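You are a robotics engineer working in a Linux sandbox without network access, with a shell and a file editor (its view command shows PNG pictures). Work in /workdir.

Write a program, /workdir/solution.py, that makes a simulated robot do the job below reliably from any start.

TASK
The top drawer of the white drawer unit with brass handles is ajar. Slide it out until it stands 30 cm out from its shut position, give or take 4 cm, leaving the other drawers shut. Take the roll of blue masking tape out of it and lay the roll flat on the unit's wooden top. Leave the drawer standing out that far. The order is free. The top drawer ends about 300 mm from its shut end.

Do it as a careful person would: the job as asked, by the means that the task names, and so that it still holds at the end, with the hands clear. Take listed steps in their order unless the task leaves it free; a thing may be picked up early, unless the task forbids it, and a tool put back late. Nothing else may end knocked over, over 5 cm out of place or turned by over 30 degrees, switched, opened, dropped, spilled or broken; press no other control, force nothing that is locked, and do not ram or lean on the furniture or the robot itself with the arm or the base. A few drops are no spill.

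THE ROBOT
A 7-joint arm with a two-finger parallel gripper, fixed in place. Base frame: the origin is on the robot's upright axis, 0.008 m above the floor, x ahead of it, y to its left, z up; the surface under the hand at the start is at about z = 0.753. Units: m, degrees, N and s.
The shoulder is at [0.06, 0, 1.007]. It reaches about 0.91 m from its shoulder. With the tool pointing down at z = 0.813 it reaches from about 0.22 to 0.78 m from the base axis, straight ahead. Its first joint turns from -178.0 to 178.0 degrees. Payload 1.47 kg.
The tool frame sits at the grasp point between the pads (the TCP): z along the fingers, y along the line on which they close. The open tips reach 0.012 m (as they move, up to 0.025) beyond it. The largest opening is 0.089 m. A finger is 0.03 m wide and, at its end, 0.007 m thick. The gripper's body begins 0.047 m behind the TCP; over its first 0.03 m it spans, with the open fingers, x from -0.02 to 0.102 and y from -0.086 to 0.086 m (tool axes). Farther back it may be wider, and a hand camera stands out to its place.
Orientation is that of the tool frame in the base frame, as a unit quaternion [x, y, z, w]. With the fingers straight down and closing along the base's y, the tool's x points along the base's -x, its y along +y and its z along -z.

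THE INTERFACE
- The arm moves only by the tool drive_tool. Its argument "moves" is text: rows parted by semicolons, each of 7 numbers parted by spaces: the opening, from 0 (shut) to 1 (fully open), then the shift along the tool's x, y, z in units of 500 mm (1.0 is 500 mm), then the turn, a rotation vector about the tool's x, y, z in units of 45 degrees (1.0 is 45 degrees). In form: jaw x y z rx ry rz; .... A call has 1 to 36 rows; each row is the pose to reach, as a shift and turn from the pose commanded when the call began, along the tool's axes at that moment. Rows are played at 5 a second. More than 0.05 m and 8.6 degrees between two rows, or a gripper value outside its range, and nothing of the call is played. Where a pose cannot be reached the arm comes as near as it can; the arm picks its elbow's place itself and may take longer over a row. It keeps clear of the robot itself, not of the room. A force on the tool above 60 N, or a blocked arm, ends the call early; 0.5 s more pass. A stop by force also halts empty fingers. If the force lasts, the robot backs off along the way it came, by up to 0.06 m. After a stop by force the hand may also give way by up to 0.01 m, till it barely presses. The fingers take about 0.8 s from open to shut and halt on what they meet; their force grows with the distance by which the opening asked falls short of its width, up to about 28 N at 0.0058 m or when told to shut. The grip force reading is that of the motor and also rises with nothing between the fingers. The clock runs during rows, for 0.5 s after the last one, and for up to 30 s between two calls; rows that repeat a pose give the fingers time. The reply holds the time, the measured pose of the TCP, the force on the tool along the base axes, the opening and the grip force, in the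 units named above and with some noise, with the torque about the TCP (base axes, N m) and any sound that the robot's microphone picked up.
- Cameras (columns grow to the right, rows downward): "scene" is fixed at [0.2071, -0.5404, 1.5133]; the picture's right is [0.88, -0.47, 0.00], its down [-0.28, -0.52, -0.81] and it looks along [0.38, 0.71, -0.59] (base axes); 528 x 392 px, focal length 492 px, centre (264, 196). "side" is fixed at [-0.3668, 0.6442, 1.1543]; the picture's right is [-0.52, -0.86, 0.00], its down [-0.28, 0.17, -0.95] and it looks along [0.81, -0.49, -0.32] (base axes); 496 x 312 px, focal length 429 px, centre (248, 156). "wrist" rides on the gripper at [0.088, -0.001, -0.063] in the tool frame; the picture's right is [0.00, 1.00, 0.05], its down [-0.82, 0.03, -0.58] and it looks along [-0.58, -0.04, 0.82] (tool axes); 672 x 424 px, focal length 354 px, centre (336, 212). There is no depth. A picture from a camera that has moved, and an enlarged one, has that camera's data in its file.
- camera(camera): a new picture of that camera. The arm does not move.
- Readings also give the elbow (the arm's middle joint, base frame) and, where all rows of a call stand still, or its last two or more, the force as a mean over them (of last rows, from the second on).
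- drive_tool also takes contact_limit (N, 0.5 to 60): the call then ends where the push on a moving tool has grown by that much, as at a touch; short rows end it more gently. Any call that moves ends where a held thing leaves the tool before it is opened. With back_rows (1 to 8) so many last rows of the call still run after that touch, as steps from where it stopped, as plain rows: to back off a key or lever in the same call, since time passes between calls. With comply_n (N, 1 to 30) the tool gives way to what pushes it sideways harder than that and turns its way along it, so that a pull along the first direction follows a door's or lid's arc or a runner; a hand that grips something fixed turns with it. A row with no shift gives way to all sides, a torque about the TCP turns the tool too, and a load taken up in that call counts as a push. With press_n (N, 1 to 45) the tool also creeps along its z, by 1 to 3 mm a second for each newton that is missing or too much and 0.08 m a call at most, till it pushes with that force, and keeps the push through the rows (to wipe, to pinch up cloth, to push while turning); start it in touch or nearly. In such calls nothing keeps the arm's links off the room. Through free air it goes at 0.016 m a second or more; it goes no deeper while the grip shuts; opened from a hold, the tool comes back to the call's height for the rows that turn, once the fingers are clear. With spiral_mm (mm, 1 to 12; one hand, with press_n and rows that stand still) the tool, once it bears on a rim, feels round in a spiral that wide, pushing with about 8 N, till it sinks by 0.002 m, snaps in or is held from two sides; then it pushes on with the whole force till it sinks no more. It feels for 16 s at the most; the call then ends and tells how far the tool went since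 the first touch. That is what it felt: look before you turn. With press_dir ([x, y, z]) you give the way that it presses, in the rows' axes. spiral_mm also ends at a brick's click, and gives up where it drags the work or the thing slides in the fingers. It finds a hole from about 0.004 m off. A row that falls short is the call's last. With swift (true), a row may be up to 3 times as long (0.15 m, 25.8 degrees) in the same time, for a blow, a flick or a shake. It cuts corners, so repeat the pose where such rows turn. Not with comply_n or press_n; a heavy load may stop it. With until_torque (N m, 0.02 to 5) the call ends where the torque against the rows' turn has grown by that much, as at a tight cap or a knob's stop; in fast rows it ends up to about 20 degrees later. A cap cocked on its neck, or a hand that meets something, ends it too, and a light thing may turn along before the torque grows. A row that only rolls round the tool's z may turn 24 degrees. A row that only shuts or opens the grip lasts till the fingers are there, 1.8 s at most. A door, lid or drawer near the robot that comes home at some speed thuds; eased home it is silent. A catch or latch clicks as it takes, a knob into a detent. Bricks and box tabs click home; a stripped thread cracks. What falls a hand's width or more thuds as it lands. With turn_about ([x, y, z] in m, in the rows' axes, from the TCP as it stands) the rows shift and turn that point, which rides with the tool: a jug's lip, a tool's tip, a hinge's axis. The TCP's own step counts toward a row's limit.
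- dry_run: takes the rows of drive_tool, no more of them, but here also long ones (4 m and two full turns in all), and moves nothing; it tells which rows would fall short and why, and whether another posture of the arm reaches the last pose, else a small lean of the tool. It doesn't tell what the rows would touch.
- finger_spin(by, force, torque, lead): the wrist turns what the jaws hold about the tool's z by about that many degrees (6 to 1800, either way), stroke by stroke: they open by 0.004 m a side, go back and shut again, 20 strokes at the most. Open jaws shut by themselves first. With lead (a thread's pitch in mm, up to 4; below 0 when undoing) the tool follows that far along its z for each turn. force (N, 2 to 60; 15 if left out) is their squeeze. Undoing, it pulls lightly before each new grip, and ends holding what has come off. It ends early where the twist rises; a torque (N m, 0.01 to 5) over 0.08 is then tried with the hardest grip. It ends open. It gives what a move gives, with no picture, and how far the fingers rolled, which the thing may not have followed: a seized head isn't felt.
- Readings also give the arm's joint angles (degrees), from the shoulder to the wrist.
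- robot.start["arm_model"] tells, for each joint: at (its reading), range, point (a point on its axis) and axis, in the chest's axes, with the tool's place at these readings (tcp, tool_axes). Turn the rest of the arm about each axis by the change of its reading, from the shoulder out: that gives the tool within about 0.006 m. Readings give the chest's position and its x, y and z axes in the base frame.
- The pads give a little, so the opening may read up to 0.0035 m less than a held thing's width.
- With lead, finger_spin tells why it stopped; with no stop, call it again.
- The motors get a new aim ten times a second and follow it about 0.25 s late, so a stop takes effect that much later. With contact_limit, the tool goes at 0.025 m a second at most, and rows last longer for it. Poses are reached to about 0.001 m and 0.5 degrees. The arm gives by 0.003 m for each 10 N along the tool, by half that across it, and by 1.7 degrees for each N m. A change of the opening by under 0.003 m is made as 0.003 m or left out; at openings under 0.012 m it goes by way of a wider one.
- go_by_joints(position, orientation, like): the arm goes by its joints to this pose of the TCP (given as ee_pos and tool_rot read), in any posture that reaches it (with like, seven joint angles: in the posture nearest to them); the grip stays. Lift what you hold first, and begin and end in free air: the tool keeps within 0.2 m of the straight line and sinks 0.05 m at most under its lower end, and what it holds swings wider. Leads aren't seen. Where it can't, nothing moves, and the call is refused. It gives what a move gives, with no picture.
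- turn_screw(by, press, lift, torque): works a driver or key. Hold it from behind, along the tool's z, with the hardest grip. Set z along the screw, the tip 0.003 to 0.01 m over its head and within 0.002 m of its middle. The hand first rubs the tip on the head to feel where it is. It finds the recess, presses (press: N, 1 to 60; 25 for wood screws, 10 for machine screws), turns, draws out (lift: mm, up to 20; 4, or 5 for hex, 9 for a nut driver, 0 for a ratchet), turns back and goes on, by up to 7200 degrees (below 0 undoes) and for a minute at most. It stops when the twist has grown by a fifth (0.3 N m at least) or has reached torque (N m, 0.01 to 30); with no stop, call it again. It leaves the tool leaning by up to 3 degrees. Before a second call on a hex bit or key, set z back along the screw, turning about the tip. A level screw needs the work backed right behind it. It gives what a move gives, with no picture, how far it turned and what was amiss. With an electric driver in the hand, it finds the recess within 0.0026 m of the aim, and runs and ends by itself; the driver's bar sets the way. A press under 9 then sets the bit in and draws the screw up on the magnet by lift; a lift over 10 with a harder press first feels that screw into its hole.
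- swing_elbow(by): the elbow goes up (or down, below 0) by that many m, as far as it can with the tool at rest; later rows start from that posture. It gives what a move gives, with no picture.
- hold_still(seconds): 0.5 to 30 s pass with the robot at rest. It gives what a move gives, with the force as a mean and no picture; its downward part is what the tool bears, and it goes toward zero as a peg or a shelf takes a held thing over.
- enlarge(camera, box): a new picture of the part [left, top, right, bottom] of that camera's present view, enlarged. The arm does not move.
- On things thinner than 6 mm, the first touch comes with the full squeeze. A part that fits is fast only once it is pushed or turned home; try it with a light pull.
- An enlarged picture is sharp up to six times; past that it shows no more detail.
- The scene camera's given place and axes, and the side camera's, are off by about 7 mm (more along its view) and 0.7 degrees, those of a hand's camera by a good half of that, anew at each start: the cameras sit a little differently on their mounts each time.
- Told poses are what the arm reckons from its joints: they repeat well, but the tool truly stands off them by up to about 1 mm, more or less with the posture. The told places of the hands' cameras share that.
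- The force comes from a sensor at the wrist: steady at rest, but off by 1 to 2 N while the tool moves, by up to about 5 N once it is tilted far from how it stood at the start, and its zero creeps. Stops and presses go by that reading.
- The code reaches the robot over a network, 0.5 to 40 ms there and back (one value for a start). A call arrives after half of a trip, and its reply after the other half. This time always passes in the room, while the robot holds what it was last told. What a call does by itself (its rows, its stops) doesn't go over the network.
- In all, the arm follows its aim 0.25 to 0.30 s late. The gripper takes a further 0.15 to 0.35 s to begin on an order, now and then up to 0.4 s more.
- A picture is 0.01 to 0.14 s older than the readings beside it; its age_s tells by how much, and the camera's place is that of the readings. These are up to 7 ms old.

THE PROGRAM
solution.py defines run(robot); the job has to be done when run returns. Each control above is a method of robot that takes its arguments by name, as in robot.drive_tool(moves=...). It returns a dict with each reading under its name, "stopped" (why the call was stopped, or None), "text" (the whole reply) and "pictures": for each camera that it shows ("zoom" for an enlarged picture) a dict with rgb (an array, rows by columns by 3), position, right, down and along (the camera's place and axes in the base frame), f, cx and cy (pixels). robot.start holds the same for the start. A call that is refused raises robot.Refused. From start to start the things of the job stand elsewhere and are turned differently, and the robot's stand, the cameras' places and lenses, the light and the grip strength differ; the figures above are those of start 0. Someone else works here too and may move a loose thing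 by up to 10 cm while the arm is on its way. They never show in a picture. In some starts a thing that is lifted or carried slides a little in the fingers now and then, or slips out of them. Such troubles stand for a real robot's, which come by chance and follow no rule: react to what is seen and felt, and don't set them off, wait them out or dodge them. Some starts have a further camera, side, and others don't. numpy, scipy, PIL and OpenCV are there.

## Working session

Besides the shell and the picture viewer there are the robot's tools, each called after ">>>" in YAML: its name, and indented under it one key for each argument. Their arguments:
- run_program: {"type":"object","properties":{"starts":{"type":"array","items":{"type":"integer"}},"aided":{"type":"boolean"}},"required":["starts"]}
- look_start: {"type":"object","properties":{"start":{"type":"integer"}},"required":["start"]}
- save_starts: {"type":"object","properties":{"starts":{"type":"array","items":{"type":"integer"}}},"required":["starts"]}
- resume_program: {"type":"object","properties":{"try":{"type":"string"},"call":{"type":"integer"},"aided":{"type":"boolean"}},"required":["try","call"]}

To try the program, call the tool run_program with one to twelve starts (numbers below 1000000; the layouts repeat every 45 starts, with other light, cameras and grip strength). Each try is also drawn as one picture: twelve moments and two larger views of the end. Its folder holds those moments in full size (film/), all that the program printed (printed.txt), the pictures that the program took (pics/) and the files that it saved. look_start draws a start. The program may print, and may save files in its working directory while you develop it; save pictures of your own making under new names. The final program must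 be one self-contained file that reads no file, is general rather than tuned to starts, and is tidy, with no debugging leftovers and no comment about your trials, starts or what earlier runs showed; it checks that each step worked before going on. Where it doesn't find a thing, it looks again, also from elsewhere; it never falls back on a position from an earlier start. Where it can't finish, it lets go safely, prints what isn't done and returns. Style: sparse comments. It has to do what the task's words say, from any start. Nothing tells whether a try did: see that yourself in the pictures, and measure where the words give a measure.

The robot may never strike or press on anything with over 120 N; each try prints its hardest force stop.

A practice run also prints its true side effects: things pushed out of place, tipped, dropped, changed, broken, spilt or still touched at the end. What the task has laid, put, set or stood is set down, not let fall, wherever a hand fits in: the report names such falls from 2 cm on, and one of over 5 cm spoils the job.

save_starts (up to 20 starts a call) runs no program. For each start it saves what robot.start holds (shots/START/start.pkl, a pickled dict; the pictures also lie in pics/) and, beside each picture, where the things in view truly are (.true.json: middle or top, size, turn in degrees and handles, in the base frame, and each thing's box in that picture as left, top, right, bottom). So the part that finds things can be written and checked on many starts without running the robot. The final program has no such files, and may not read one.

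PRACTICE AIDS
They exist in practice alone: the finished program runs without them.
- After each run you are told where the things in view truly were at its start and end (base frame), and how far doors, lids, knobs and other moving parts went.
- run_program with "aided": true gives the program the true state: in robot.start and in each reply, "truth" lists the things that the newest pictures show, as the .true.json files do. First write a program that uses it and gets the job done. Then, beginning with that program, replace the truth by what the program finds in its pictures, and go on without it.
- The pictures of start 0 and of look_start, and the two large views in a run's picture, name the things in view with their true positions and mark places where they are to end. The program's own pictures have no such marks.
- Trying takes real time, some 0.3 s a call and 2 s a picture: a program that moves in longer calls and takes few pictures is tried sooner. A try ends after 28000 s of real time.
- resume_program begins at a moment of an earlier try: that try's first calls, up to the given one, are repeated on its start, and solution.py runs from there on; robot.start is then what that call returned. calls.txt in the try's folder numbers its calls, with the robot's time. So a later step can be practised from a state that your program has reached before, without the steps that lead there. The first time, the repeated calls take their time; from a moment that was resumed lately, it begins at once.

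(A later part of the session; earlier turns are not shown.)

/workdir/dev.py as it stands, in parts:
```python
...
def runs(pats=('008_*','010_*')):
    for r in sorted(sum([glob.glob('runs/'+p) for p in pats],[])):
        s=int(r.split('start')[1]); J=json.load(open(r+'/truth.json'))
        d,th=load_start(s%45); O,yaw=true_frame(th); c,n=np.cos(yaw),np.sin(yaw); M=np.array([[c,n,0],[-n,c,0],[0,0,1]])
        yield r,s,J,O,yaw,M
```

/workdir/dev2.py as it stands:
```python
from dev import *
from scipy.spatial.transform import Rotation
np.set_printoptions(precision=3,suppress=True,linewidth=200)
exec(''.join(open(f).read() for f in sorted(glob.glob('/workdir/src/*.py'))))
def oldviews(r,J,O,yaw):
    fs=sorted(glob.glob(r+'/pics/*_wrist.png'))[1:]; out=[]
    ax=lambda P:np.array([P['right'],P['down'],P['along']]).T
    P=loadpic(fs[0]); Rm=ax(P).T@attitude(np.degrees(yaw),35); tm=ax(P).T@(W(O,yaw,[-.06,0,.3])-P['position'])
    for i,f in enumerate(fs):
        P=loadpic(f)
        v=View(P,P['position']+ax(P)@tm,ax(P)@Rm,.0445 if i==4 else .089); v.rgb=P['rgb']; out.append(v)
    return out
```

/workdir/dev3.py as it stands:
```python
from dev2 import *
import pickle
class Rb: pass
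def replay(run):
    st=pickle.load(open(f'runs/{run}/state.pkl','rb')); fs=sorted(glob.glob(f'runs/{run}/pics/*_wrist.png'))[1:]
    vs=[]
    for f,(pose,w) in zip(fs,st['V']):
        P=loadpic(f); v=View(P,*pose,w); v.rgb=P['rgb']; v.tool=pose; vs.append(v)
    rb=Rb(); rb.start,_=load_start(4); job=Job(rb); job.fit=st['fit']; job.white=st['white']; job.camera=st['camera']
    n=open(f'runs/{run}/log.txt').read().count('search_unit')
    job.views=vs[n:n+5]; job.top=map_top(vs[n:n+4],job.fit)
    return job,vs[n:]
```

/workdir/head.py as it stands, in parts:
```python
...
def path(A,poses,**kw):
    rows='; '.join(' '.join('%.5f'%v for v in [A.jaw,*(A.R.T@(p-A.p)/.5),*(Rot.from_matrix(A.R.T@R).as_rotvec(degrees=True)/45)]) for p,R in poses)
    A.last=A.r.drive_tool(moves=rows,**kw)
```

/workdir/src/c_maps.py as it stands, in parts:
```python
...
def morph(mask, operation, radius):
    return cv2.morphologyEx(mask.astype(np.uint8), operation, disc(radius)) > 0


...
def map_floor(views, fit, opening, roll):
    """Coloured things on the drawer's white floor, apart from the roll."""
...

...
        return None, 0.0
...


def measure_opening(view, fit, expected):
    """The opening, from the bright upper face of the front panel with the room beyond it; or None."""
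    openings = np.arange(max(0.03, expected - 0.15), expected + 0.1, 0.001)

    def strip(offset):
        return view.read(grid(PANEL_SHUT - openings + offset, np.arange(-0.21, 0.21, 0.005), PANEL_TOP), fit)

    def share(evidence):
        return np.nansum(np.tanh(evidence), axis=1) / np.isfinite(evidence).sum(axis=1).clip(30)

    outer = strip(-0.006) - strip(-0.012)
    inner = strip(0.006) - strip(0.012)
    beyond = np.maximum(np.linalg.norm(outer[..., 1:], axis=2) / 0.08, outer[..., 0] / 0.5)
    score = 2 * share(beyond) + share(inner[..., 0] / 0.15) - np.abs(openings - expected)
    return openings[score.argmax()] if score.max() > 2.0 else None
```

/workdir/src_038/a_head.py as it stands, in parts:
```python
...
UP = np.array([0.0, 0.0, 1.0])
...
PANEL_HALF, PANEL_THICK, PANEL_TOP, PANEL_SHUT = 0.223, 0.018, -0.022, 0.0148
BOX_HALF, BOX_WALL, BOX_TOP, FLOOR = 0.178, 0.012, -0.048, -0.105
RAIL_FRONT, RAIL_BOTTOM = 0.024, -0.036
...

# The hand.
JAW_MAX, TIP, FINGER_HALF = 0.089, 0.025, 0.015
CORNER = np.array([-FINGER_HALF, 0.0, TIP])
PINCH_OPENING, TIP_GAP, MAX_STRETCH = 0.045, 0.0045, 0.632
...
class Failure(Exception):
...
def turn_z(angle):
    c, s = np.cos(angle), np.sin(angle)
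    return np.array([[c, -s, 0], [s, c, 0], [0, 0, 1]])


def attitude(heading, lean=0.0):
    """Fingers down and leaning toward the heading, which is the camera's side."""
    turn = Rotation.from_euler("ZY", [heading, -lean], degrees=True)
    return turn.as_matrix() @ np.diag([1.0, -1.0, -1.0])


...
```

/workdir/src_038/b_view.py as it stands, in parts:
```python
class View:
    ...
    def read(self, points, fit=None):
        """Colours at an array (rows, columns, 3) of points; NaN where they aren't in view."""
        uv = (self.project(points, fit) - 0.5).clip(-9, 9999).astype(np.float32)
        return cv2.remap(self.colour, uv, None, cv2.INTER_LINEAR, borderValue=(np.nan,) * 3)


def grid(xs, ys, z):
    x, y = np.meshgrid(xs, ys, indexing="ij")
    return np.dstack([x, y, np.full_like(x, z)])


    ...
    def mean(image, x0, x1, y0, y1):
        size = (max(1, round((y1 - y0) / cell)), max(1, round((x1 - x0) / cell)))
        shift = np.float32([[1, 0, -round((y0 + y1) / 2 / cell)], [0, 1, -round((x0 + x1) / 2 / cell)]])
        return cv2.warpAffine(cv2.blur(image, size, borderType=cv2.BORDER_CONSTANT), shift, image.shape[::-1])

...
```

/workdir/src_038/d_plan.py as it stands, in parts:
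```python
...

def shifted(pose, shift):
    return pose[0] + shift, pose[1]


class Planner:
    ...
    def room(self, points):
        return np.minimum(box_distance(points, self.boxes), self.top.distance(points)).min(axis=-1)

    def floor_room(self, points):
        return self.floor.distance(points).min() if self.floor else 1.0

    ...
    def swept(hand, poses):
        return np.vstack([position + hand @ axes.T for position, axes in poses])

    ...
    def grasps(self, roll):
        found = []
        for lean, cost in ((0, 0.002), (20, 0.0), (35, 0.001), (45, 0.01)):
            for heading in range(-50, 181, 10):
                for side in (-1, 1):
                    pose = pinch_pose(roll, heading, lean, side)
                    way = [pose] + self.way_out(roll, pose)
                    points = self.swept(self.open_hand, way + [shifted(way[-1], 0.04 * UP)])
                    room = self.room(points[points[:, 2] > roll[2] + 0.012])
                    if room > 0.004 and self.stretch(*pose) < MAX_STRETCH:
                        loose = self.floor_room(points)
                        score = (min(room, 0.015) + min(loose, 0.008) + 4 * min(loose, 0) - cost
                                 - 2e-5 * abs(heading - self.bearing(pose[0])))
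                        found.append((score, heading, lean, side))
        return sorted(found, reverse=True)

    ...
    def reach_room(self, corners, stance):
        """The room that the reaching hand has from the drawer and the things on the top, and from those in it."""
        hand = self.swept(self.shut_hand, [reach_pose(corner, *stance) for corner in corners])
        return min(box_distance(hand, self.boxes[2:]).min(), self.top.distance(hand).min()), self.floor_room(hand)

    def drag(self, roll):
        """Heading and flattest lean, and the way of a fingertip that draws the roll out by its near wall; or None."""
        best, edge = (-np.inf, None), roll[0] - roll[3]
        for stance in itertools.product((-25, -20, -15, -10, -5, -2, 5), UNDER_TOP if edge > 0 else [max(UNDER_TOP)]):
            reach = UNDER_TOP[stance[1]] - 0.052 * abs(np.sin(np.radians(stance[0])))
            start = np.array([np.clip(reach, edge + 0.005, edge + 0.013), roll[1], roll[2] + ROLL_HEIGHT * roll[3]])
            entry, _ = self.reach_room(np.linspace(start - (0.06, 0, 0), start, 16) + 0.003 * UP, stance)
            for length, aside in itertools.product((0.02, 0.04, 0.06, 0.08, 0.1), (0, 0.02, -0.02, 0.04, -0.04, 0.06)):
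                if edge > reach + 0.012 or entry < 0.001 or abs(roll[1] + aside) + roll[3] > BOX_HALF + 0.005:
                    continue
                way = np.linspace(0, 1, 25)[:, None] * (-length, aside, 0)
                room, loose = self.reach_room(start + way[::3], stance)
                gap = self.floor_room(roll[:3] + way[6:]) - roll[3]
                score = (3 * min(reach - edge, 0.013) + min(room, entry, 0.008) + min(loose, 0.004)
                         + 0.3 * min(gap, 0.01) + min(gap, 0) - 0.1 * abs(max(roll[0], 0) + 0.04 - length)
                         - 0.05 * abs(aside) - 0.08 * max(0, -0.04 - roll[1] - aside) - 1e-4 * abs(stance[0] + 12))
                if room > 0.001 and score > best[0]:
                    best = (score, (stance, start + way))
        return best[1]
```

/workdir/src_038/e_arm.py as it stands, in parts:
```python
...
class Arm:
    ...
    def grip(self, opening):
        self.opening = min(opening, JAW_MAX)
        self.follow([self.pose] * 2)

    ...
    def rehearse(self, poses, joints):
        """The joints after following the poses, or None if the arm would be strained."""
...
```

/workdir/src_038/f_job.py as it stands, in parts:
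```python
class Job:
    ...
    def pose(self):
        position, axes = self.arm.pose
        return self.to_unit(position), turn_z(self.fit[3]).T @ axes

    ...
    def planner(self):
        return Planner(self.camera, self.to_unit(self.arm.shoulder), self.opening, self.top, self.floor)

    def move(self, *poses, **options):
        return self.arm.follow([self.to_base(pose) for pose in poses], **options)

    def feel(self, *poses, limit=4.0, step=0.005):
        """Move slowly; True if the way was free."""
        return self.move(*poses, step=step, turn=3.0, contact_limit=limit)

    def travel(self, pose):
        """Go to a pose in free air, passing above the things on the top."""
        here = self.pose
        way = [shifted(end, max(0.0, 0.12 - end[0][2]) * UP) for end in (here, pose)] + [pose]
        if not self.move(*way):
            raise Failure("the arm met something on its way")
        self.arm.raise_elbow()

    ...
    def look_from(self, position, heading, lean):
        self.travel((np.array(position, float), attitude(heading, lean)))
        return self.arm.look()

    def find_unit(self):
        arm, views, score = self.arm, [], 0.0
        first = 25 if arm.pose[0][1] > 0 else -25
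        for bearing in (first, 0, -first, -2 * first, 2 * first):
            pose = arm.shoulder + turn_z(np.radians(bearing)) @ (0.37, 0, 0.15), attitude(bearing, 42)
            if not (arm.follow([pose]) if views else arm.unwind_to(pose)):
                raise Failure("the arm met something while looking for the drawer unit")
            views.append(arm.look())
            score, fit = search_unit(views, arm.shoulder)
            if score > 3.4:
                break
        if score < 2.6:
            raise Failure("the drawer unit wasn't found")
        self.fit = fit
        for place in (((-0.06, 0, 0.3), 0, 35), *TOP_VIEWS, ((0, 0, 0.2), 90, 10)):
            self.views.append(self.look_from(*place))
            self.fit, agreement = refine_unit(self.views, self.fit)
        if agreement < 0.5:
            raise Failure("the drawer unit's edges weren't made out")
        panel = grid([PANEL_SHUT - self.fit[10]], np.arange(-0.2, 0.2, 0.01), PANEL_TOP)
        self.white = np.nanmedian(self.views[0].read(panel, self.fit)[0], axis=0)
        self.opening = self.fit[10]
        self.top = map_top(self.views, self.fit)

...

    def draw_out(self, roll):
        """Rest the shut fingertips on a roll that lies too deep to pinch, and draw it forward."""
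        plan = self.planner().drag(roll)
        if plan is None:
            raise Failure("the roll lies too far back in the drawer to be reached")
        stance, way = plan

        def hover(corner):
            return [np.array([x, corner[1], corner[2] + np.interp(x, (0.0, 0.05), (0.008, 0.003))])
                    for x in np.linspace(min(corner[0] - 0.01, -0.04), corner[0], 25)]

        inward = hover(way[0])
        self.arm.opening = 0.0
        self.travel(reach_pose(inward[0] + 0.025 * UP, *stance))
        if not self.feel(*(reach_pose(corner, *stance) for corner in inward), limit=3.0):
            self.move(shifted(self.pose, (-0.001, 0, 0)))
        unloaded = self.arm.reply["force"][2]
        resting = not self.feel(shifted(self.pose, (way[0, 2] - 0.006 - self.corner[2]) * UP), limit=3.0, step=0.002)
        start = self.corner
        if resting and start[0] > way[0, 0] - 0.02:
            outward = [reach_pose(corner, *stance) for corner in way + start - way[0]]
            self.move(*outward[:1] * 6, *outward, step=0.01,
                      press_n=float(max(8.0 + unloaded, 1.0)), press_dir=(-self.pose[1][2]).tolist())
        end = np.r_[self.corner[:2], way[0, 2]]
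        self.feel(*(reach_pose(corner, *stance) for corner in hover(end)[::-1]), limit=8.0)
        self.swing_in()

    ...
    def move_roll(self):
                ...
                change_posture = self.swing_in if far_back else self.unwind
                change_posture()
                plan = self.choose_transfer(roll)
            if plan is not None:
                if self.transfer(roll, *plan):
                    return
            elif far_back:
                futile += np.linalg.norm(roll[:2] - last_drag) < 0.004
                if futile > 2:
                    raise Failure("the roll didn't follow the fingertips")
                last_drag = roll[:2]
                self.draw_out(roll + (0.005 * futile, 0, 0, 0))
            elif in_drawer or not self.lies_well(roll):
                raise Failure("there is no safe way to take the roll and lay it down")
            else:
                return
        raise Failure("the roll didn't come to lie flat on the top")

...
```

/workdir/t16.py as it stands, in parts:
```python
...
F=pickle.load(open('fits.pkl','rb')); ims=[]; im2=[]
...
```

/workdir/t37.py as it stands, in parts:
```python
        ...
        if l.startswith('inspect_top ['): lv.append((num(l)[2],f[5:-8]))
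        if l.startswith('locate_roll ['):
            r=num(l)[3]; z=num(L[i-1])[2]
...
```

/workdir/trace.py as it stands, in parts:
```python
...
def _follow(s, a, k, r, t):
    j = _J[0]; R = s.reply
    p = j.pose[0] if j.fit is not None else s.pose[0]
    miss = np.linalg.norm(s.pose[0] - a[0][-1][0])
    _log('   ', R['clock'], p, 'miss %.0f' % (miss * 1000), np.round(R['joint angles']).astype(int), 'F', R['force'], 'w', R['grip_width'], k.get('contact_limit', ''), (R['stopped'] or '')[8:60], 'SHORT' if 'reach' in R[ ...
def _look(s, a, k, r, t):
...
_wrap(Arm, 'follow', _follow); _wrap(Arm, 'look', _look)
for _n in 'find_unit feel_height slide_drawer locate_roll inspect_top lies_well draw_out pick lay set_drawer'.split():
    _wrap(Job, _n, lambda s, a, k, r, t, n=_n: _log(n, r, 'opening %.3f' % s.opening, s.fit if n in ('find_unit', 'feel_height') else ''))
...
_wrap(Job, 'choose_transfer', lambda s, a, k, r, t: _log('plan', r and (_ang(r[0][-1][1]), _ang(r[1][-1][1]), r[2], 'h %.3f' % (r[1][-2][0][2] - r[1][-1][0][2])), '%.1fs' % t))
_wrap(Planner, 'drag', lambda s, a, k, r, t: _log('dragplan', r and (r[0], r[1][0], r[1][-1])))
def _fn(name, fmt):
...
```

View /workdir/pics/r40.png

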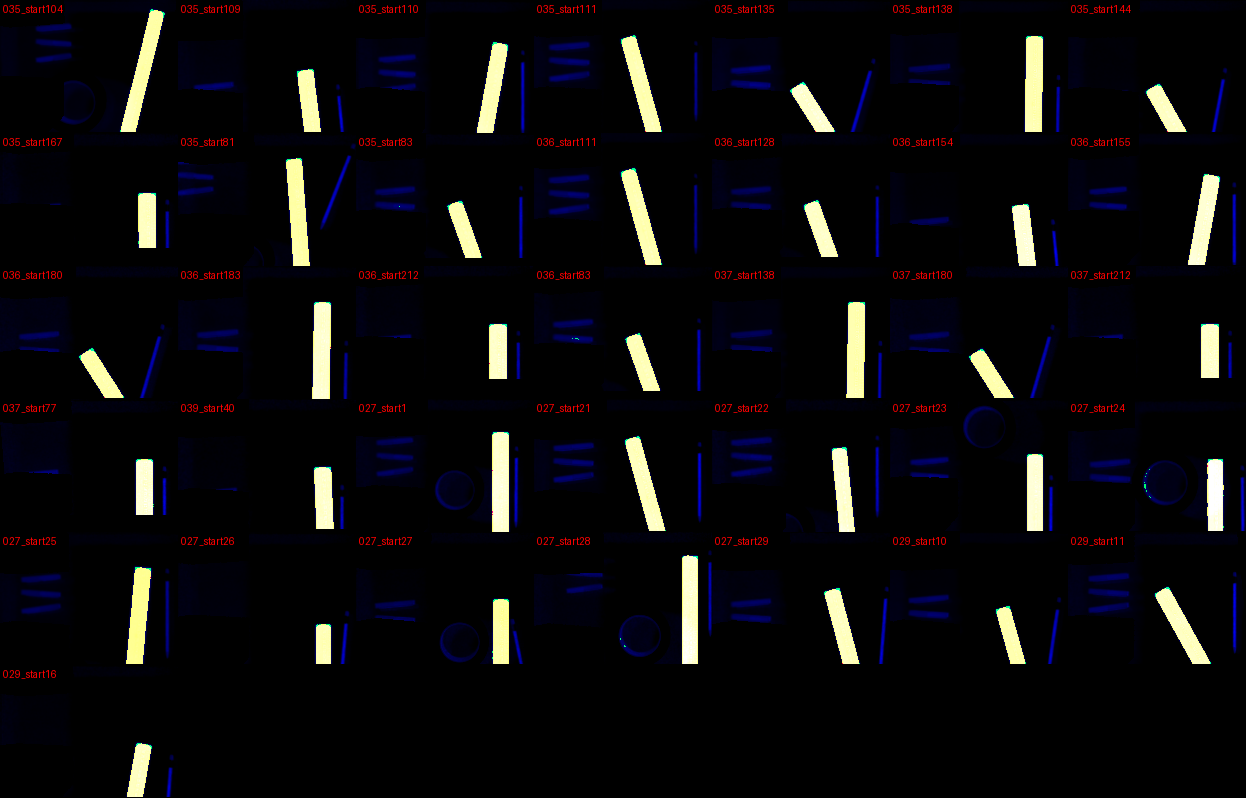

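```bash
cd /workdir && cp -r src src_038 && python - <<'E'
import re
p='src/c_maps.py'; s=open(p).read()
s=s.replace('''def measure_opening(''','''def find_ruler(view, fit, white, opening):
    """The yellow ruler as the (x, y, heading) of its near end, and its width; or (None, 0)."""
    points = grid(np.arange(RAIL_FRONT + BOX_WALL - opening, 0, 0.001), np.arange(-BOX_HALF, BOX_HALF, 0.001), FLOOR)
    _, warm, green = (view.read(points, fit) - white).transpose(2, 0, 1)
    yellow = morph(morph((warm > 0.5) & (green > 0.12), cv2.MORPH_CLOSE, 4), cv2.MORPH_OPEN, 10)
    if yellow.sum() < 1600:
        return None, 0.0
    corners = cv2.boxPoints(cv2.minAreaRect(np.float32(points[yellow, :2])))
    near, far = corners[np.argsort(corners[:, 0])].reshape(2, 2, 2).mean(axis=1)
    heading = np.degrees(np.arctan2(*(far - near)[::-1]))
    return np.r_[near, heading].astype(float), 1e-6 * yellow.sum() / np.linalg.norm(far - near)


def measure_opening(''')
open(p,'w').write(s)
E
sed -n 1,30p t16.py; python - <<'E'
import json
J=json.load(open('/workdir/runs/008_start45/truth.json')); print(type(J), J.keys() if isinstance(J,dict) else len(J))
for k,v in J.items(): print(k,type(v),list(v)[:3] if isinstance(v,dict) else (len(v), list(v[0]) if v else None))
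import pickle; F=pickle.load(open('/workdir/truefits.pkl','rb')); print(list(F.items())[:1])
E
```

```text
from dev2 import *
import time
F=pickle.load(open('fits.pkl','rb')); ims=[]; im2=[]
for r,s,J,O,yaw,M in runs():
    V=oldviews(r,J,O,yaw); fit=F[s]; C=map_top(V[:4],fit)
    g=grid(np.arange(.52,0,-.0025),np.arange(.26,-.26,-.0025),0.); im=np.zeros(g.shape,np.uint8)
    for v in (V[0],V[1],V[2]):
        a=cv2.remap(v.rgb,(v.project(g,fit)-.5).astype(np.float32),None,cv2.INTER_LINEAR); ok=np.isfinite(v.read(g,fit)[...,0]); im[ok]=a[ok]
    for z,c in((0,(0,255,0)),(.04,(255,0,255))):
        m=(C.distance(g+[0,0,z])<0).astype(np.uint8); cv2.drawContours(im,cv2.findContours(m,cv2.RETR_LIST,cv2.CHAIN_APPROX_NONE)[0],-1,c,1)
    ims.append(im)
    white=np.nanmedian(V[0].read(grid([PANEL_SHUT-fit[10]],np.arange(-.2,.2,.01),PANEL_TOP),fit)[0],axis=0)
    op=J['T']['top drawer']['now']; t=time.time()
    o=''
    for vs in (V[5:7],):
        roll,q=find_roll(vs,fit,white,op,FLOOR); T=J['T'].get('masking tape')
        if roll is None: o+=' | none'; continue
        c=turn_z(fit[3]).T@(T['centre']-fit[:3]); o+=' | %.2f %s'%(q,np.round(1000*(roll-[c[0],c[1],FLOOR,T['size'][0]/2])).astype(int))
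    if roll is not None:
        C=map_floor(V[5:7],fit,op,roll); g=grid(np.arange(.1,-.36,-.0025),np.arange(.2,-.2,-.0025),FLOOR); v=V[5]
        im=cv2.remap(v.rgb,(v.project(g,fit)-.5).astype(np.float32),None,cv2.INTER_LINEAR)
        for z,cc in((0,(0,255,0)),(.01,(255,0,255))):
            m=(C.distance(g+[0,0,z])<0).astype(np.uint8); cv2.drawContours(im,cv2.findContours(m,cv2.RETR_LIST,cv2.CHAIN_APPROX_NONE)[0],-1,cc,1)
        im2.append(im)
    m=measure_opening(V[5] if '008' in r else V[6],fit,op+.03)
    print(s,op,m and round(m-op,3)) # (np.round(c,3),round(T['size'][2]/T['size'][0]*2,3)),round(time.time()-t,1))
sheet(ims,6,'pics/w.png')
sheet(im2,7,'pics/z.png')
<class 'dict'> dict_keys(['T', 'log'])
T <class 'dict'> ['top drawer', 'top of the drawer unit', 'kitchen scale tare button']
log <class 'list'> (7, ['truth', 'ee_pos', 'tool_rot'])
[(45, array([ 5.13351687e-01,  2.68228737e-01,  7.71001672e-01, -9.71944824e-02,
        3.88020187e-04, -1.54465347e-03, -3.95722848e-03, -6.96692678e-03,
        1.17179255e-02,  1.69005174e-03,  6.00000000e-02]))]
```

```bash
cd /workdir && cat > t41.py <<'E'
from dev2 import *
F=pickle.load(open('fits.pkl','rb'))
for r,s,J,O,yaw,M in runs():
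    V=oldviews(r,J,O,yaw); fit=F[s]
    white=np.nanmedian(V[0].read(grid([PANEL_SHUT-fit[10]],np.arange(-.2,.2,.01),PANEL_TOP),fit)[0],axis=0)
    T={t['name']:t for l in J['log'] for t in l['truth']}; op=T['top drawer']['now']
    ru,w=find_ruler(V[5] if '008' in r else V[6],fit,white,op); t=T.get('ruler')
    if t is None or ru is None: print(s,ru,t); continue
    h=(t['yaw']-np.degrees(fit[3])+90)%180-90; c=turn_z(fit[3]).T@(t['centre']-fit[:3]); L=t['size'][0]; d=turn_z(np.radians(h))@(L/2,0,0)
    print(s,np.round(1000*(ru[:2]-(c-d)[:2])),round(ru[2]-h,1),'L %.3f w %.4f ratio %.2f  far+op %.3f'%(L,w,L/w,(c+d)[0]+op))
E
python t41.py
```

```text
45 [1. 2.] -0.2 L 0.317 w 0.0302 ratio 10.50  far+op 0.473
48 [ 2. -1.] 0.5 L 0.330 w 0.0344 ratio 9.59  far+op 0.436
49 [-1.  1.] 0.3 L 0.322 w 0.0347 ratio 9.28  far+op 0.446
50 [1. 0.] 0.2 L 0.303 w 0.0305 ratio 9.93  far+op 0.353
52 [ 1. -0.] -0.4 L 0.326 w 0.0343 ratio 9.51  far+op 0.521
54 [ 3. -1.] 0.5 L 0.318 w 0.0310 ratio 10.26  far+op 0.486
55 [2. 0.] -0.2 L 0.288 w 0.0291 ratio 9.89  far+op 0.464
62 [2. 1.] -0.3 L 0.315 w 0.0329 ratio 9.58  far+op 0.421
53 [2. 2.] -0.5 L 0.316 w 0.0330 ratio 9.57  far+op 0.372
56 [2. 1.] -0.1 L 0.311 w 0.0309 ratio 10.08  far+op 0.420
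57 [0. 3.] -0.3 L 0.309 w 0.0317 ratio 9.76  far+op 0.353
58 [1. 0.] 0.2 L 0.332 w 0.0348 ratio 9.54  far+op 0.396
59 [-1. -1.] -0.2 L 0.289 w 0.0297 ratio 9.72  far+op 0.336
61 [ 2. -1.] 0.7 L 0.306 w 0.0319 ratio 9.60  far+op 0.491
63 [-1. -1.] 0.0 L 0.295 w 0.0306 ratio 9.65  far+op 0.425
64 [2. 3.] -0.7 L 0.324 w 0.0334 ratio 9.70  far+op 0.497
65 [1. 2.] -0.5 L 0.318 w 0.0335 ratio 9.50  far+op 0.432
```

```bash
cd /workdir && python - <<'E'
p='src/c_maps.py'; s=open(p).read()
s=s.replace('''    heading = np.degrees(np.arctan2(*(far - near)[::-1]))
    return np.r_[near, heading].astype(float), 1e-6 * yellow.sum() / np.linalg.norm(far - near)
''','''    heading = np.arctan2(*(far - near)[::-1])
    width = 0.001 * yellow[yellow.any(axis=1)][20:-10].sum(axis=1).mean() * np.cos(heading)
    return np.array([*near, np.degrees(heading)], float), width
''')
open(p,'w').write(s)
E
python t41.py
```

```text
45 [1. 2.] -0.2 L 0.317 w 0.0330 ratio 9.61  far+op 0.473
48 [ 2. -1.] 0.5 L 0.330 w 0.0345 ratio 9.56  far+op 0.436
49 [-1.  1.] 0.3 L 0.322 w 0.0349 ratio 9.23  far+op 0.446
50 [1. 0.] 0.2 L 0.303 w 0.0317 ratio 9.56  far+op 0.353
52 [ 1. -0.] -0.4 L 0.326 w 0.0349 ratio 9.33  far+op 0.521
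54 [ 3. -1.] 0.5 L 0.318 w 0.0338 ratio 9.40  far+op 0.486
55 [2. 0.] -0.2 L 0.288 w 0.0303 ratio 9.50  far+op 0.464
62 [2. 1.] -0.3 L 0.315 w 0.0330 ratio 9.55  far+op 0.421
53 [2. 2.] -0.5 L 0.316 w 0.0335 ratio 9.45  far+op 0.372
56 [2. 1.] -0.1 L 0.311 w 0.0320 ratio 9.72  far+op 0.420
57 [0. 3.] -0.3 L 0.309 w 0.0319 ratio 9.68  far+op 0.353
58 [1. 0.] 0.2 L 0.332 w 0.0351 ratio 9.45  far+op 0.396
59 [-1. -1.] -0.2 L 0.289 w 0.0301 ratio 9.61  far+op 0.336
61 [ 2. -1.] 0.7 L 0.306 w 0.0326 ratio 9.40  far+op 0.491
63 [-1. -1.] 0.0 L 0.295 w 0.0311 ratio 9.48  far+op 0.425
64 [2. 3.] -0.7 L 0.324 w 0.0339 ratio 9.56  far+op 0.497
65 [1. 2.] -0.5 L 0.318 w 0.0342 ratio 9.31  far+op 0.432
```

```bash
cd /workdir && python - <<'E'
def sub(p,a,b):
    s=open(p).read(); assert s.count(a)==1,(p,a); open(p,'w').write(s.replace(a,b))
sub('src/a_head.py','''# The hand.
''','''# The ruler: usual width, and its length as a multiple of the width that shows.
RULER_WIDTH, RULER_SHAPE = 0.034, 9.5

# The hand.
''')
sub('src/c_maps.py','''and its width; or (None, 0)''','''and its length; or (None, 0)''')
sub('src/c_maps.py','''np.degrees(heading)], float), width''','''np.degrees(heading)], float), RULER_SHAPE * width''')
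sub('src/d_plan.py','''def shifted(pose, shift):''','''def ruler_pose(place, facing, hold):
    """Fingertips on the floor at the ruler's edges, some way from its near end."""
    x, y, heading = place
    return (x, y, FLOOR + TIP) + turn_z(np.radians(heading)) @ (hold, 0, 0), attitude(heading + facing)


def raking(roll, ruler, length):
    """Places of the ruler in which its edge pins the roll to a side wall and rolls it forward in two strokes."""
    x, y, _, radius = roll
    side = np.sign(y - ruler[1] - (x - ruler[0]) * np.tan(np.radians(ruler[2])))
    slant, wall, stroke = 12 * side, side * (BOX_HALF - radius), 0.036
    pressed, clear = -0.014, 0.02

    def beside(middle, beyond, gap):
        offset = beyond - length, -side * (radius + RULER_WIDTH / 2 + gap), 0
        return (*middle, slant) + turn_z(np.radians(slant)) @ offset

    places = [ruler, beside((x, y), stroke / 2, clear)]
    for done in (0.0, stroke):
        before, after = (x - done, wall), (x - done - stroke, wall)
        places += [beside(before, done + stroke, pressed), beside(after, done, pressed),
                   beside(after, done, clear), beside(after, done + 2 * stroke, clear)]
    return places[:-1] + [ruler]


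def shifted(pose, shift):''')
s=open('src/d_plan.py').read()
a='''        return best[1]
'''
assert s.count(a)==1
s=s.replace(a,a+'''
    def ruler_ways(self, places):
        """Ways of the hand that slide the ruler through the places, the roomiest first."""
        ways = [[ruler_pose(place, facing, hold) for place in places]
                for facing in (0, 180) for hold in np.arange(0.015, 0.07, 0.005)]
        rooms = [self.room(self.swept(self.open_hand, way + [shifted(way[0], z * UP) for z in (0.03, 0.06, 0.09)]))
                 for way in ways]
        return [ways[k] for k in np.argsort(rooms)[::-1] if rooms[k] > 0.002]
''')
open('src/d_plan.py','w').write(s)
sub('src/f_job.py','''    def draw_out(self, roll):
        """Rest the shut fingertips on a roll that lies too deep to pinch, and draw it forward."""
        plan = self.planner().drag(roll)
        if plan is None:
            raise Failure("the roll lies too far back in the drawer to be reached")
        stance, way = plan

''','''    def spot_ruler(self):
        for aside in (0.02, -0.03):
            view = self.look_from((-self.opening / 2, aside, 0.22), 90, 22)
            ruler, length = find_ruler(view, self.fit, self.white, self.opening)
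            if ruler is not None:
                return ruler, length
        raise Failure("the ruler, which is needed to reach the roll, wasn't found")

    def slide_ruler(self, places):
        """Pinch the ruler by its edges and slide it through the places without lifting it."""
        for way in self.planner().ruler_ways(places):
            if self.arm.rehearse(map(self.to_base, [shifted(way[0], 0.2 * UP), *way]), self.arm.joints) is not None:
                break
        else:
            raise Failure("there is no room to work with the ruler, which is needed to reach the roll")
        self.arm.opening = PINCH_OPENING
        self.travel(shifted(way[0], 0.03 * UP))
        self.feel(shifted(way[0], -0.008 * UP), limit=3.0, step=0.002)
        rise = self.pose[0][2] + 0.0012 - way[0][0][2]
        if abs(rise) < 0.004:
            way = [shifted(pose, rise * UP) for pose in way]
            self.move(way[0])
            self.arm.grip(0.0)
            if abs(self.arm.width - RULER_WIDTH) < 0.005 and not self.feel(*way, limit=10.0) and self.arm.holding:
                self.feel(way[-1], limit=15.0)
            self.arm.grip(PINCH_OPENING)
        self.feel(shifted(self.pose, 0.03 * UP), limit=15.0)

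    def rake(self, roll):
        """Coax a roll that the fingers can't reach forward with the ruler, and put the ruler back."""
        home, length = self.spot_ruler()
        places = raking(roll, home, length)
        for _ in range(4):
            self.slide_ruler(places)
            ruler, _ = self.spot_ruler()
            if (np.abs(ruler - home) < (0.02, 0.015, 6)).all():
                return
            places = [ruler, home]
        print("The ruler doesn't lie where it lay before.")

    def draw_out(self, stance, way):
        """Rest the shut fingertips on a roll that lies too deep to pinch, and draw it forward."""
''')
sub('src/f_job.py','''                if futile > 2:
                    raise Failure("the roll didn't follow the fingertips")
                last_drag = roll[:2]
                self.draw_out(roll + (0.005 * futile, 0, 0, 0))
''','''                if futile > 3:
                    raise Failure("the roll couldn't be drawn out from under the top")
                last_drag = roll[:2]
                drag = self.planner().drag(roll + (0.005 * futile, 0, 0, 0))
                if drag is None or (futile > 1 and depth > 0.09):
                    self.rake(roll)
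                else:
                    self.draw_out(*drag)
''')
sub('trace.py',"draw_out pick","draw_out spot_ruler slide_ruler pick")
sub('trace.py',"'F', R['force'],","'F', R['force'], 'Tz', R['torque'][2],")
E
cat > t42.py <<'E'
from dev3 import *
import re,sys,time
from multiprocessing import Pool
def one(r):
    run=os.path.basename(r); L=open(r+'/log.txt').read().split('\n'); out=[]
    if not any(l.startswith('dragplan') for l in L): return out
    job,vs=replay(run); n=sum('search_unit' in l for l in L)
    for l in L:
        if l.startswith('  pic'): k=int(l.split()[1])-n
        if l.startswith('locate_roll ['): roll=np.array(re.search(r'\[(.*)\]',l).group(1).split(),float); job.opening=float(l.split('opening')[1]); kk=k
        if l.startswith('dragplan'):
            job.floor=map_floor(vs[kk-2:kk],job.fit,job.opening,roll); P=job.planner(); t=time.time(); d=P.drag(roll); t=time.time()-t
            out.append('%s %s %s'%(run,roll[[0,1,3]],d and (d[0],(d[1][-1]-d[1][0])[:2],np.round(P.reach_room(d[1],d[0]),3),round(float(P.floor_room(roll[:3]+d[1]-d[1][0])-roll[3]),3),'%.1fs'%t)))
    return out
with Pool(4) as p:
    for o in p.map(one,sorted(glob.glob('runs/03[35679]_*'))):
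        for l in o: print(l)
E
python t42.py | sed 's/array//g' | tee /tmp/old_drags.txt
```

```text
033_start122 [0.091 0.029 0.056] ((-2, 72), ([-0.1,  0. ]), ([0.003, 0.035]), 0.01, '3.0s')
033_start122 [0.018 0.031 0.058] ((-10, 79), ([-0.06, -0.02]), ([0.022, 0.059]), 0.005, '1.4s')
033_start32 [0.106 0.022 0.057] ((-2, 72), ([-0.1,  0. ]), ([0.004, 0.036]), 0.009, '2.0s')
033_start32 [0.005 0.022 0.057] ((-15, 79), ([-0.04, -0.02]), ([0.026, 0.058]), 0.006, '1.4s')
033_start77 [0.093 0.028 0.056] ((-2, 72), ([-0.1,  0. ]), ([0.003, 0.034]), 0.007, '3.1s')
033_start77 [0.035 0.017 0.057] ((-10, 79), ([-0.08,  0.  ]), ([0.02 , 0.061]), 0.018, '1.4s')
035_start109 [ 0.038 -0.017  0.058] ((-10, 79), ([-0.08,  0.  ]), ([0.074, 0.043]), 0.017, '1.4s')
035_start110 [ 0.023 -0.11   0.056] ((-10, 79), ([-0.06,  0.06]), ([0.027, 0.019]), 0.007, '1.0s')
035_start111 [ 0.    -0.067  0.057] ((-10, 79), ([-0.04,  0.02]), ([0.071, 0.052]), 0.029, '1.4s')
035_start135 [ 0.072 -0.083  0.058] ((-10, 79), ([-0.1 ,  0.04]), ([0.048, 0.014]), 0.007, '7.1s')
035_start138 [ 0.126 -0.012  0.053] ((-2, 79), ([-0.1,  0. ]), ([0.019, 0.013]), 0.049, '1.5s')
035_start138 [ 0.048 -0.014  0.053] ((-10, 79), ([-0.08,  0.  ]), ([0.055, 0.037]), 0.019, '1.3s')
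035_start144 [ 0.11  -0.027  0.055] ((-10, 79), ([-0.1,  0. ]), ([0.013, 0.003]), 0.012, '4.2s')
035_start167 [0.092 0.034 0.056] ((-2, 72), ([-0.1,  0. ]), ([0.003, 0.034]), 0.007, '3.0s')
035_start167 [0.011 0.033 0.057] ((-10, 79), ([-0.06,  0.  ]), ([0.014, 0.058]), 0.009, '1.4s')
035_start83 [ 0.015 -0.097  0.057] ((-10, 79), ([-0.02,  0.06]), ([0.04 , 0.019]), 0.006, '1.3s')
035_start83 [-0.003 -0.038  0.057] ((-10, 79), ([-0.02,  0.  ]), ([0.053, 0.021]), -0.004, '1.5s')
035_start83 [-0.022 -0.037  0.058] ((-25, 79), ([-0.02,  0.  ]), ([0.041, 0.021]), -0.016, '1.4s')
036_start128 [ 0.017 -0.097  0.057] ((-10, 79), ([-0.02,  0.06]), ([0.04 , 0.021]), 0.009, '1.2s')
036_start154 [ 0.046 -0.012  0.059] ((-10, 79), ([-0.08,  0.  ]), ([0.064, 0.043]), 0.022, '1.4s')
036_start155 [ 0.02  -0.113  0.057] ((-10, 79), ([-0.06,  0.06]), ([0.025, 0.02 ]), 0.009, '1.0s')
036_start180 [ 0.075 -0.082  0.059] ((-10, 79), ([-0.1 ,  0.04]), ([0.043, 0.014]), 0.009, '6.8s')
036_start180 [ 0.032 -0.068  0.059] ((-10, 79), ([-0.06,  0.02]), ([0.069, 0.027]), 0.012, '1.4s')
036_start180 [ 0.088 -0.085  0.059] ((-10, 76), ([-0.1 ,  0.04]), ([0.035, 0.005]), 0.019, '4.6s')
036_start180 [ 0.028 -0.061  0.059] ((-10, 79), ([-0.06,  0.  ]), ([0.076, 0.019]), 0.006, '0.7s')
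036_start183 [ 0.129 -0.013  0.054] ((-2, 79), ([-0.1,  0. ]), ([0.018, 0.013]), 0.048, '1.3s')
036_start183 [ 0.027 -0.013  0.053] ((-10, 79), ([-0.06,  0.  ]), ([0.063, 0.036]), 0.017, '1.4s')
036_start212 [0.103 0.022 0.056] ((-2, 72), ([-0.1,  0. ]), ([0.003, 0.035]), 0.01, '2.4s')
036_start212 [0.072 0.023 0.056] ((-10, 79), ([-0.1,  0. ]), ([0.008, 0.033]), 0.01, '5.1s')
036_start212 [0.026 0.023 0.057] ((-10, 79), ([-0.06, -0.02]), ([0.025, 0.058]), 0.006, '1.2s')
036_start83 [ 0.014 -0.097  0.057] ((-10, 79), ([-0.02,  0.06]), ([0.04 , 0.019]), 0.008, '1.2s')
037_start138 [ 0.125 -0.012  0.053] ((-2, 79), ([-0.1,  0. ]), ([0.019, 0.013]), 0.049, '1.7s')
037_start138 [ 0.027 -0.013  0.053] ((-10, 79), ([-0.06,  0.  ]), ([0.063, 0.037]), 0.019, '1.4s')
037_start180 [ 0.075 -0.083  0.059] ((-10, 79), ([-0.1 ,  0.04]), ([0.043, 0.014]), 0.009, '7.0s')
037_start212 [0.104 0.021 0.057] ((-2, 72), ([-0.1,  0. ]), ([0.004, 0.036]), 0.012, '2.1s')
037_start212 [0.091 0.023 0.057] ((-2, 70), ([-0.1,  0. ]), ([0.014, 0.038]), 0.009, '1.6s')
037_start77 [0.093 0.029 0.056] ((-2, 72), ([-0.1,  0. ]), ([0.003, 0.034]), 0.007, '3.1s')
039_start40 [ 0.152 -0.121  0.056] None
```

```bash
cd /workdir && python - <<'E'
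def sub(p,a,b):
    s=open(p).read(); assert s.count(a)==1,(p,a); open(p,'w').write(s.replace(a,b))
sub('src/d_plan.py','''        best, edge = (-np.inf, None), roll[0] - roll[3]
''','''        best, edge = (-np.inf, None), roll[0] - roll[3]
        asides = (0, 0.02, -0.02, 0.04, -0.04, 0.06) + ((0.09, 0.12) if roll[1] < -0.07 else ())
''')
sub('src/d_plan.py',"(0.02, 0.04, 0.06, 0.08, 0.1), (0, 0.02, -0.02, 0.04, -0.04, 0.06)):","(0.02, 0.04, 0.06, 0.08, 0.1), asides):")
sub('src/d_plan.py',"if room > 0.001 and score > best[0]:","if room > 0.001 and (loose > -0.002 or edge < 0.04) and score > best[0]:")
E
python t42.py | sed 's/array//g' > /tmp/new_drags.txt; diff <(sed "s/, '.*//" /tmp/old_drags.txt) <(sed "s/, '.*//" /tmp/new_drags.txt) | grep '^>'
cat > t43.py <<'E'
from dev3 import *
import time
job,vs=replay('039_start40'); job.opening=.296
roll=np.array([0.152,-0.121,-0.105,0.056])
job.floor=map_floor(vs[5:7],job.fit,job.opening,roll); P=job.planner()
for x in (.14,.125,.11,.095,.08,.065):
    r=np.r_[x,roll[1:]]; t=time.time(); d=P.drag(r); print(x,d and (d[0],(d[1][-1]-d[1][0])[:2],np.round(P.reach_room(d[1],d[0]),3),round(float(P.floor_room(r[:3]+d[1]-d[1][0])-r[3]),3)),'%.1fs'%(time.time()-t))
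ruler,L=find_ruler(vs[5],job.fit,job.white,job.opening); print(ruler,L)
print(np.array(raking(roll,ruler,L)))
for l in (.288,.3,L,.335):
    ru=ruler+((L-l)/2,0,0); ways=P.ruler_ways(raking(roll,ru,l))
    print(l,[(np.round(w[0][0][0]-ru[0],3).item(),int(np.sign(w[0][1][0,0])),round(float(P.room(P.swept(P.open_hand,w))),3)) for w in ways], job.arm.rehearse(map(job.to_base,[shifted(ways[0][0],.2*UP),*ways[0]]),np.array([45,-45,-46,145,-20,54,-33.])))
E
python t43.py; awk 'length>120' src/*.py
```

```text
> 035_start110 [ 0.023 -0.11   0.056] ((-10, 79), ([-0.06,  0.09]), ([0.027, 0.031]), 0.02
0.14 ((-2, 79), array([-0.02,  0.09]), array([ 0.007, -0.002]), 0.069) 0.4s
0.125 ((-2, 76), array([-0.08,  0.09]), array([ 0.004, -0.004]), 0.006) 0.4s
0.11 ((-2, 76), array([-0.08,  0.12]), array([ 0.005, -0.004]), 0.007) 0.8s
0.095 ((-2, 72), array([-0.04,  0.09]), array([0.007, 0.003]), 0.011) 1.8s
0.08 ((-10, 70), array([-0.02,  0.09]), array([0.009, 0.007]), 0.01) 2.4s
0.065 ((-10, 79), array([-0.02,  0.12]), array([0.017, 0.017]), -0.002) 2.9s
[-0.125  0.11   2.386] 0.33520913842320443
[[ -0.125   0.11    2.386]
 [ -0.139   0.036 -12.   ]
 [ -0.128  -0.002 -12.   ]
 [ -0.2     0.005 -12.   ]
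 [ -0.193   0.039 -12.   ]
 [ -0.122   0.024 -12.   ]
 [ -0.129  -0.01  -12.   ]
 [ -0.2    -0.002 -12.   ]
 [ -0.193   0.031 -12.   ]
 [ -0.125   0.11    2.386]]
0.288 [(0.015, -1, 0.003)] [ 131.556  -49.162 -129.129  120.613  -61.426   41.926  -95.009]
0.3 [(0.02, -1, 0.003), (0.015, -1, 0.003), (0.025, -1, 0.003)] [ 131.64   -49.069 -129.161  120.734  -61.409   41.839  -94.888]
0.33520913842320443 [(0.055, -1, 0.003), (0.06, -1, 0.003), (0.045, -1, 0.003), (0.05, -1, 0.003)] [ 131.154  -50.973 -128.788  117.794  -61.403   43.595  -96.89 ]
0.335 [(0.055, -1, 0.003), (0.06, -1, 0.003), (0.045, -1, 0.003), (0.05, -1, 0.003)] [ 131.151  -50.983 -128.786  117.777  -61.403   43.605  -96.903]
```

```bash
cd /workdir && python - <<'E'
def sub(p,a,b):
    s=open(p).read(); assert s.count(a)==1,(p,a); open(p,'w').write(s.replace(a,b))
sub('src/d_plan.py','''            entry, _ = self.reach_room(np.linspace(start - (0.06, 0, 0), start, 16) + 0.003 * UP, stance)
''','''            entry, below = self.reach_room(np.linspace(start - (0.06, 0, 0), start, 16) + 0.003 * UP, stance)
            if edge > reach + 0.012 or entry < 0.001 or (edge > 0.04 and below < 0.001):
                continue
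''')
sub('src/d_plan.py',"if edge > reach + 0.012 or entry < 0.001 or abs(roll[1] + aside)","if abs(roll[1] + aside)")
sub('src/d_plan.py',"if room > 0.001 and (loose > -0.002 or edge < 0.04) and score > best[0]:","if room > 0.001 and score > best[0]:")
s=open('src/d_plan.py').read()
i=s.index('        ways = [[ruler_pose'); j=s.index('if rooms[k] > 0.002]\n')+len('if rooms[k] > 0.002]\n')
s=s[:i]+'''        found = []
        for facing, hold in itertools.product((0, 180), np.arange(0.015, 0.07, 0.005)):
            way = [ruler_pose(place, facing, hold) for place in places]
            poses = way + [shifted(way[0], z * UP) for z in (0.03, 0.06, 0.09)]
            rooms = np.array([self.room(self.swept(self.open_hand, [pose])) for pose in poses])
            if rooms.min() > 0.001:
                found.append((np.log(rooms.clip(None, 0.02)).sum(), way))
        return [way for _, way in sorted(found, key=lambda entry: -entry[0])]
'''+s[j:]
open('src/d_plan.py','w').write(s)
E
python t42.py | sed 's/array//g' > /tmp/new_drags.txt; diff <(sed "s/, '.*//" /tmp/old_drags.txt) <(sed "s/, '.*//" /tmp/new_drags.txt) | grep '^>'; python t43.py | grep -v '^ \['; awk 'length>120' src/*.py; cat src/*.py trace.py > solution.py
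```

```text
> 035_start110 [ 0.023 -0.11   0.056] ((-10, 79), ([-0.06,  0.09]), ([0.027, 0.031]), 0.02
0.14 None 0.2s
0.125 None 0.2s
0.11 ((-2, 74), array([-0.08,  0.12]), array([ 0.006, -0.   ]), 0.007) 0.6s
0.095 ((-2, 72), array([-0.04,  0.09]), array([0.007, 0.003]), 0.011) 1.8s
0.08 ((-10, 70), array([-0.02,  0.09]), array([0.009, 0.007]), 0.01) 2.4s
0.065 ((-10, 79), array([-0.02,  0.12]), array([0.017, 0.017]), -0.002) 2.9s
[-0.125  0.11   2.386] 0.33520913842320443
[[ -0.125   0.11    2.386]
0.288 [(0.015, -1, 0.003)] [ 131.556  -49.162 -129.129  120.613  -61.426   41.926  -95.009]
0.3 [(0.02, -1, 0.003), (0.025, -1, 0.003), (0.015, -1, 0.003)] [ 131.64   -49.069 -129.161  120.734  -61.409   41.839  -94.888]
0.33520913842320443 [(0.055, -1, 0.003), (0.06, -1, 0.003), (0.05, -1, 0.003), (0.045, -1, 0.003), (0.065, -1, 0.001), (0.04, -1, 0.002)] [ 131.154  -50.973 -128.788  117.794  -61.403   43.595  -96.89 ]
0.335 [(0.055, -1, 0.003), (0.06, -1, 0.003), (0.05, -1, 0.003), (0.045, -1, 0.003), (0.04, -1, 0.002)] [ 131.151  -50.983 -128.786  117.777  -61.403   43.605  -96.903]
```

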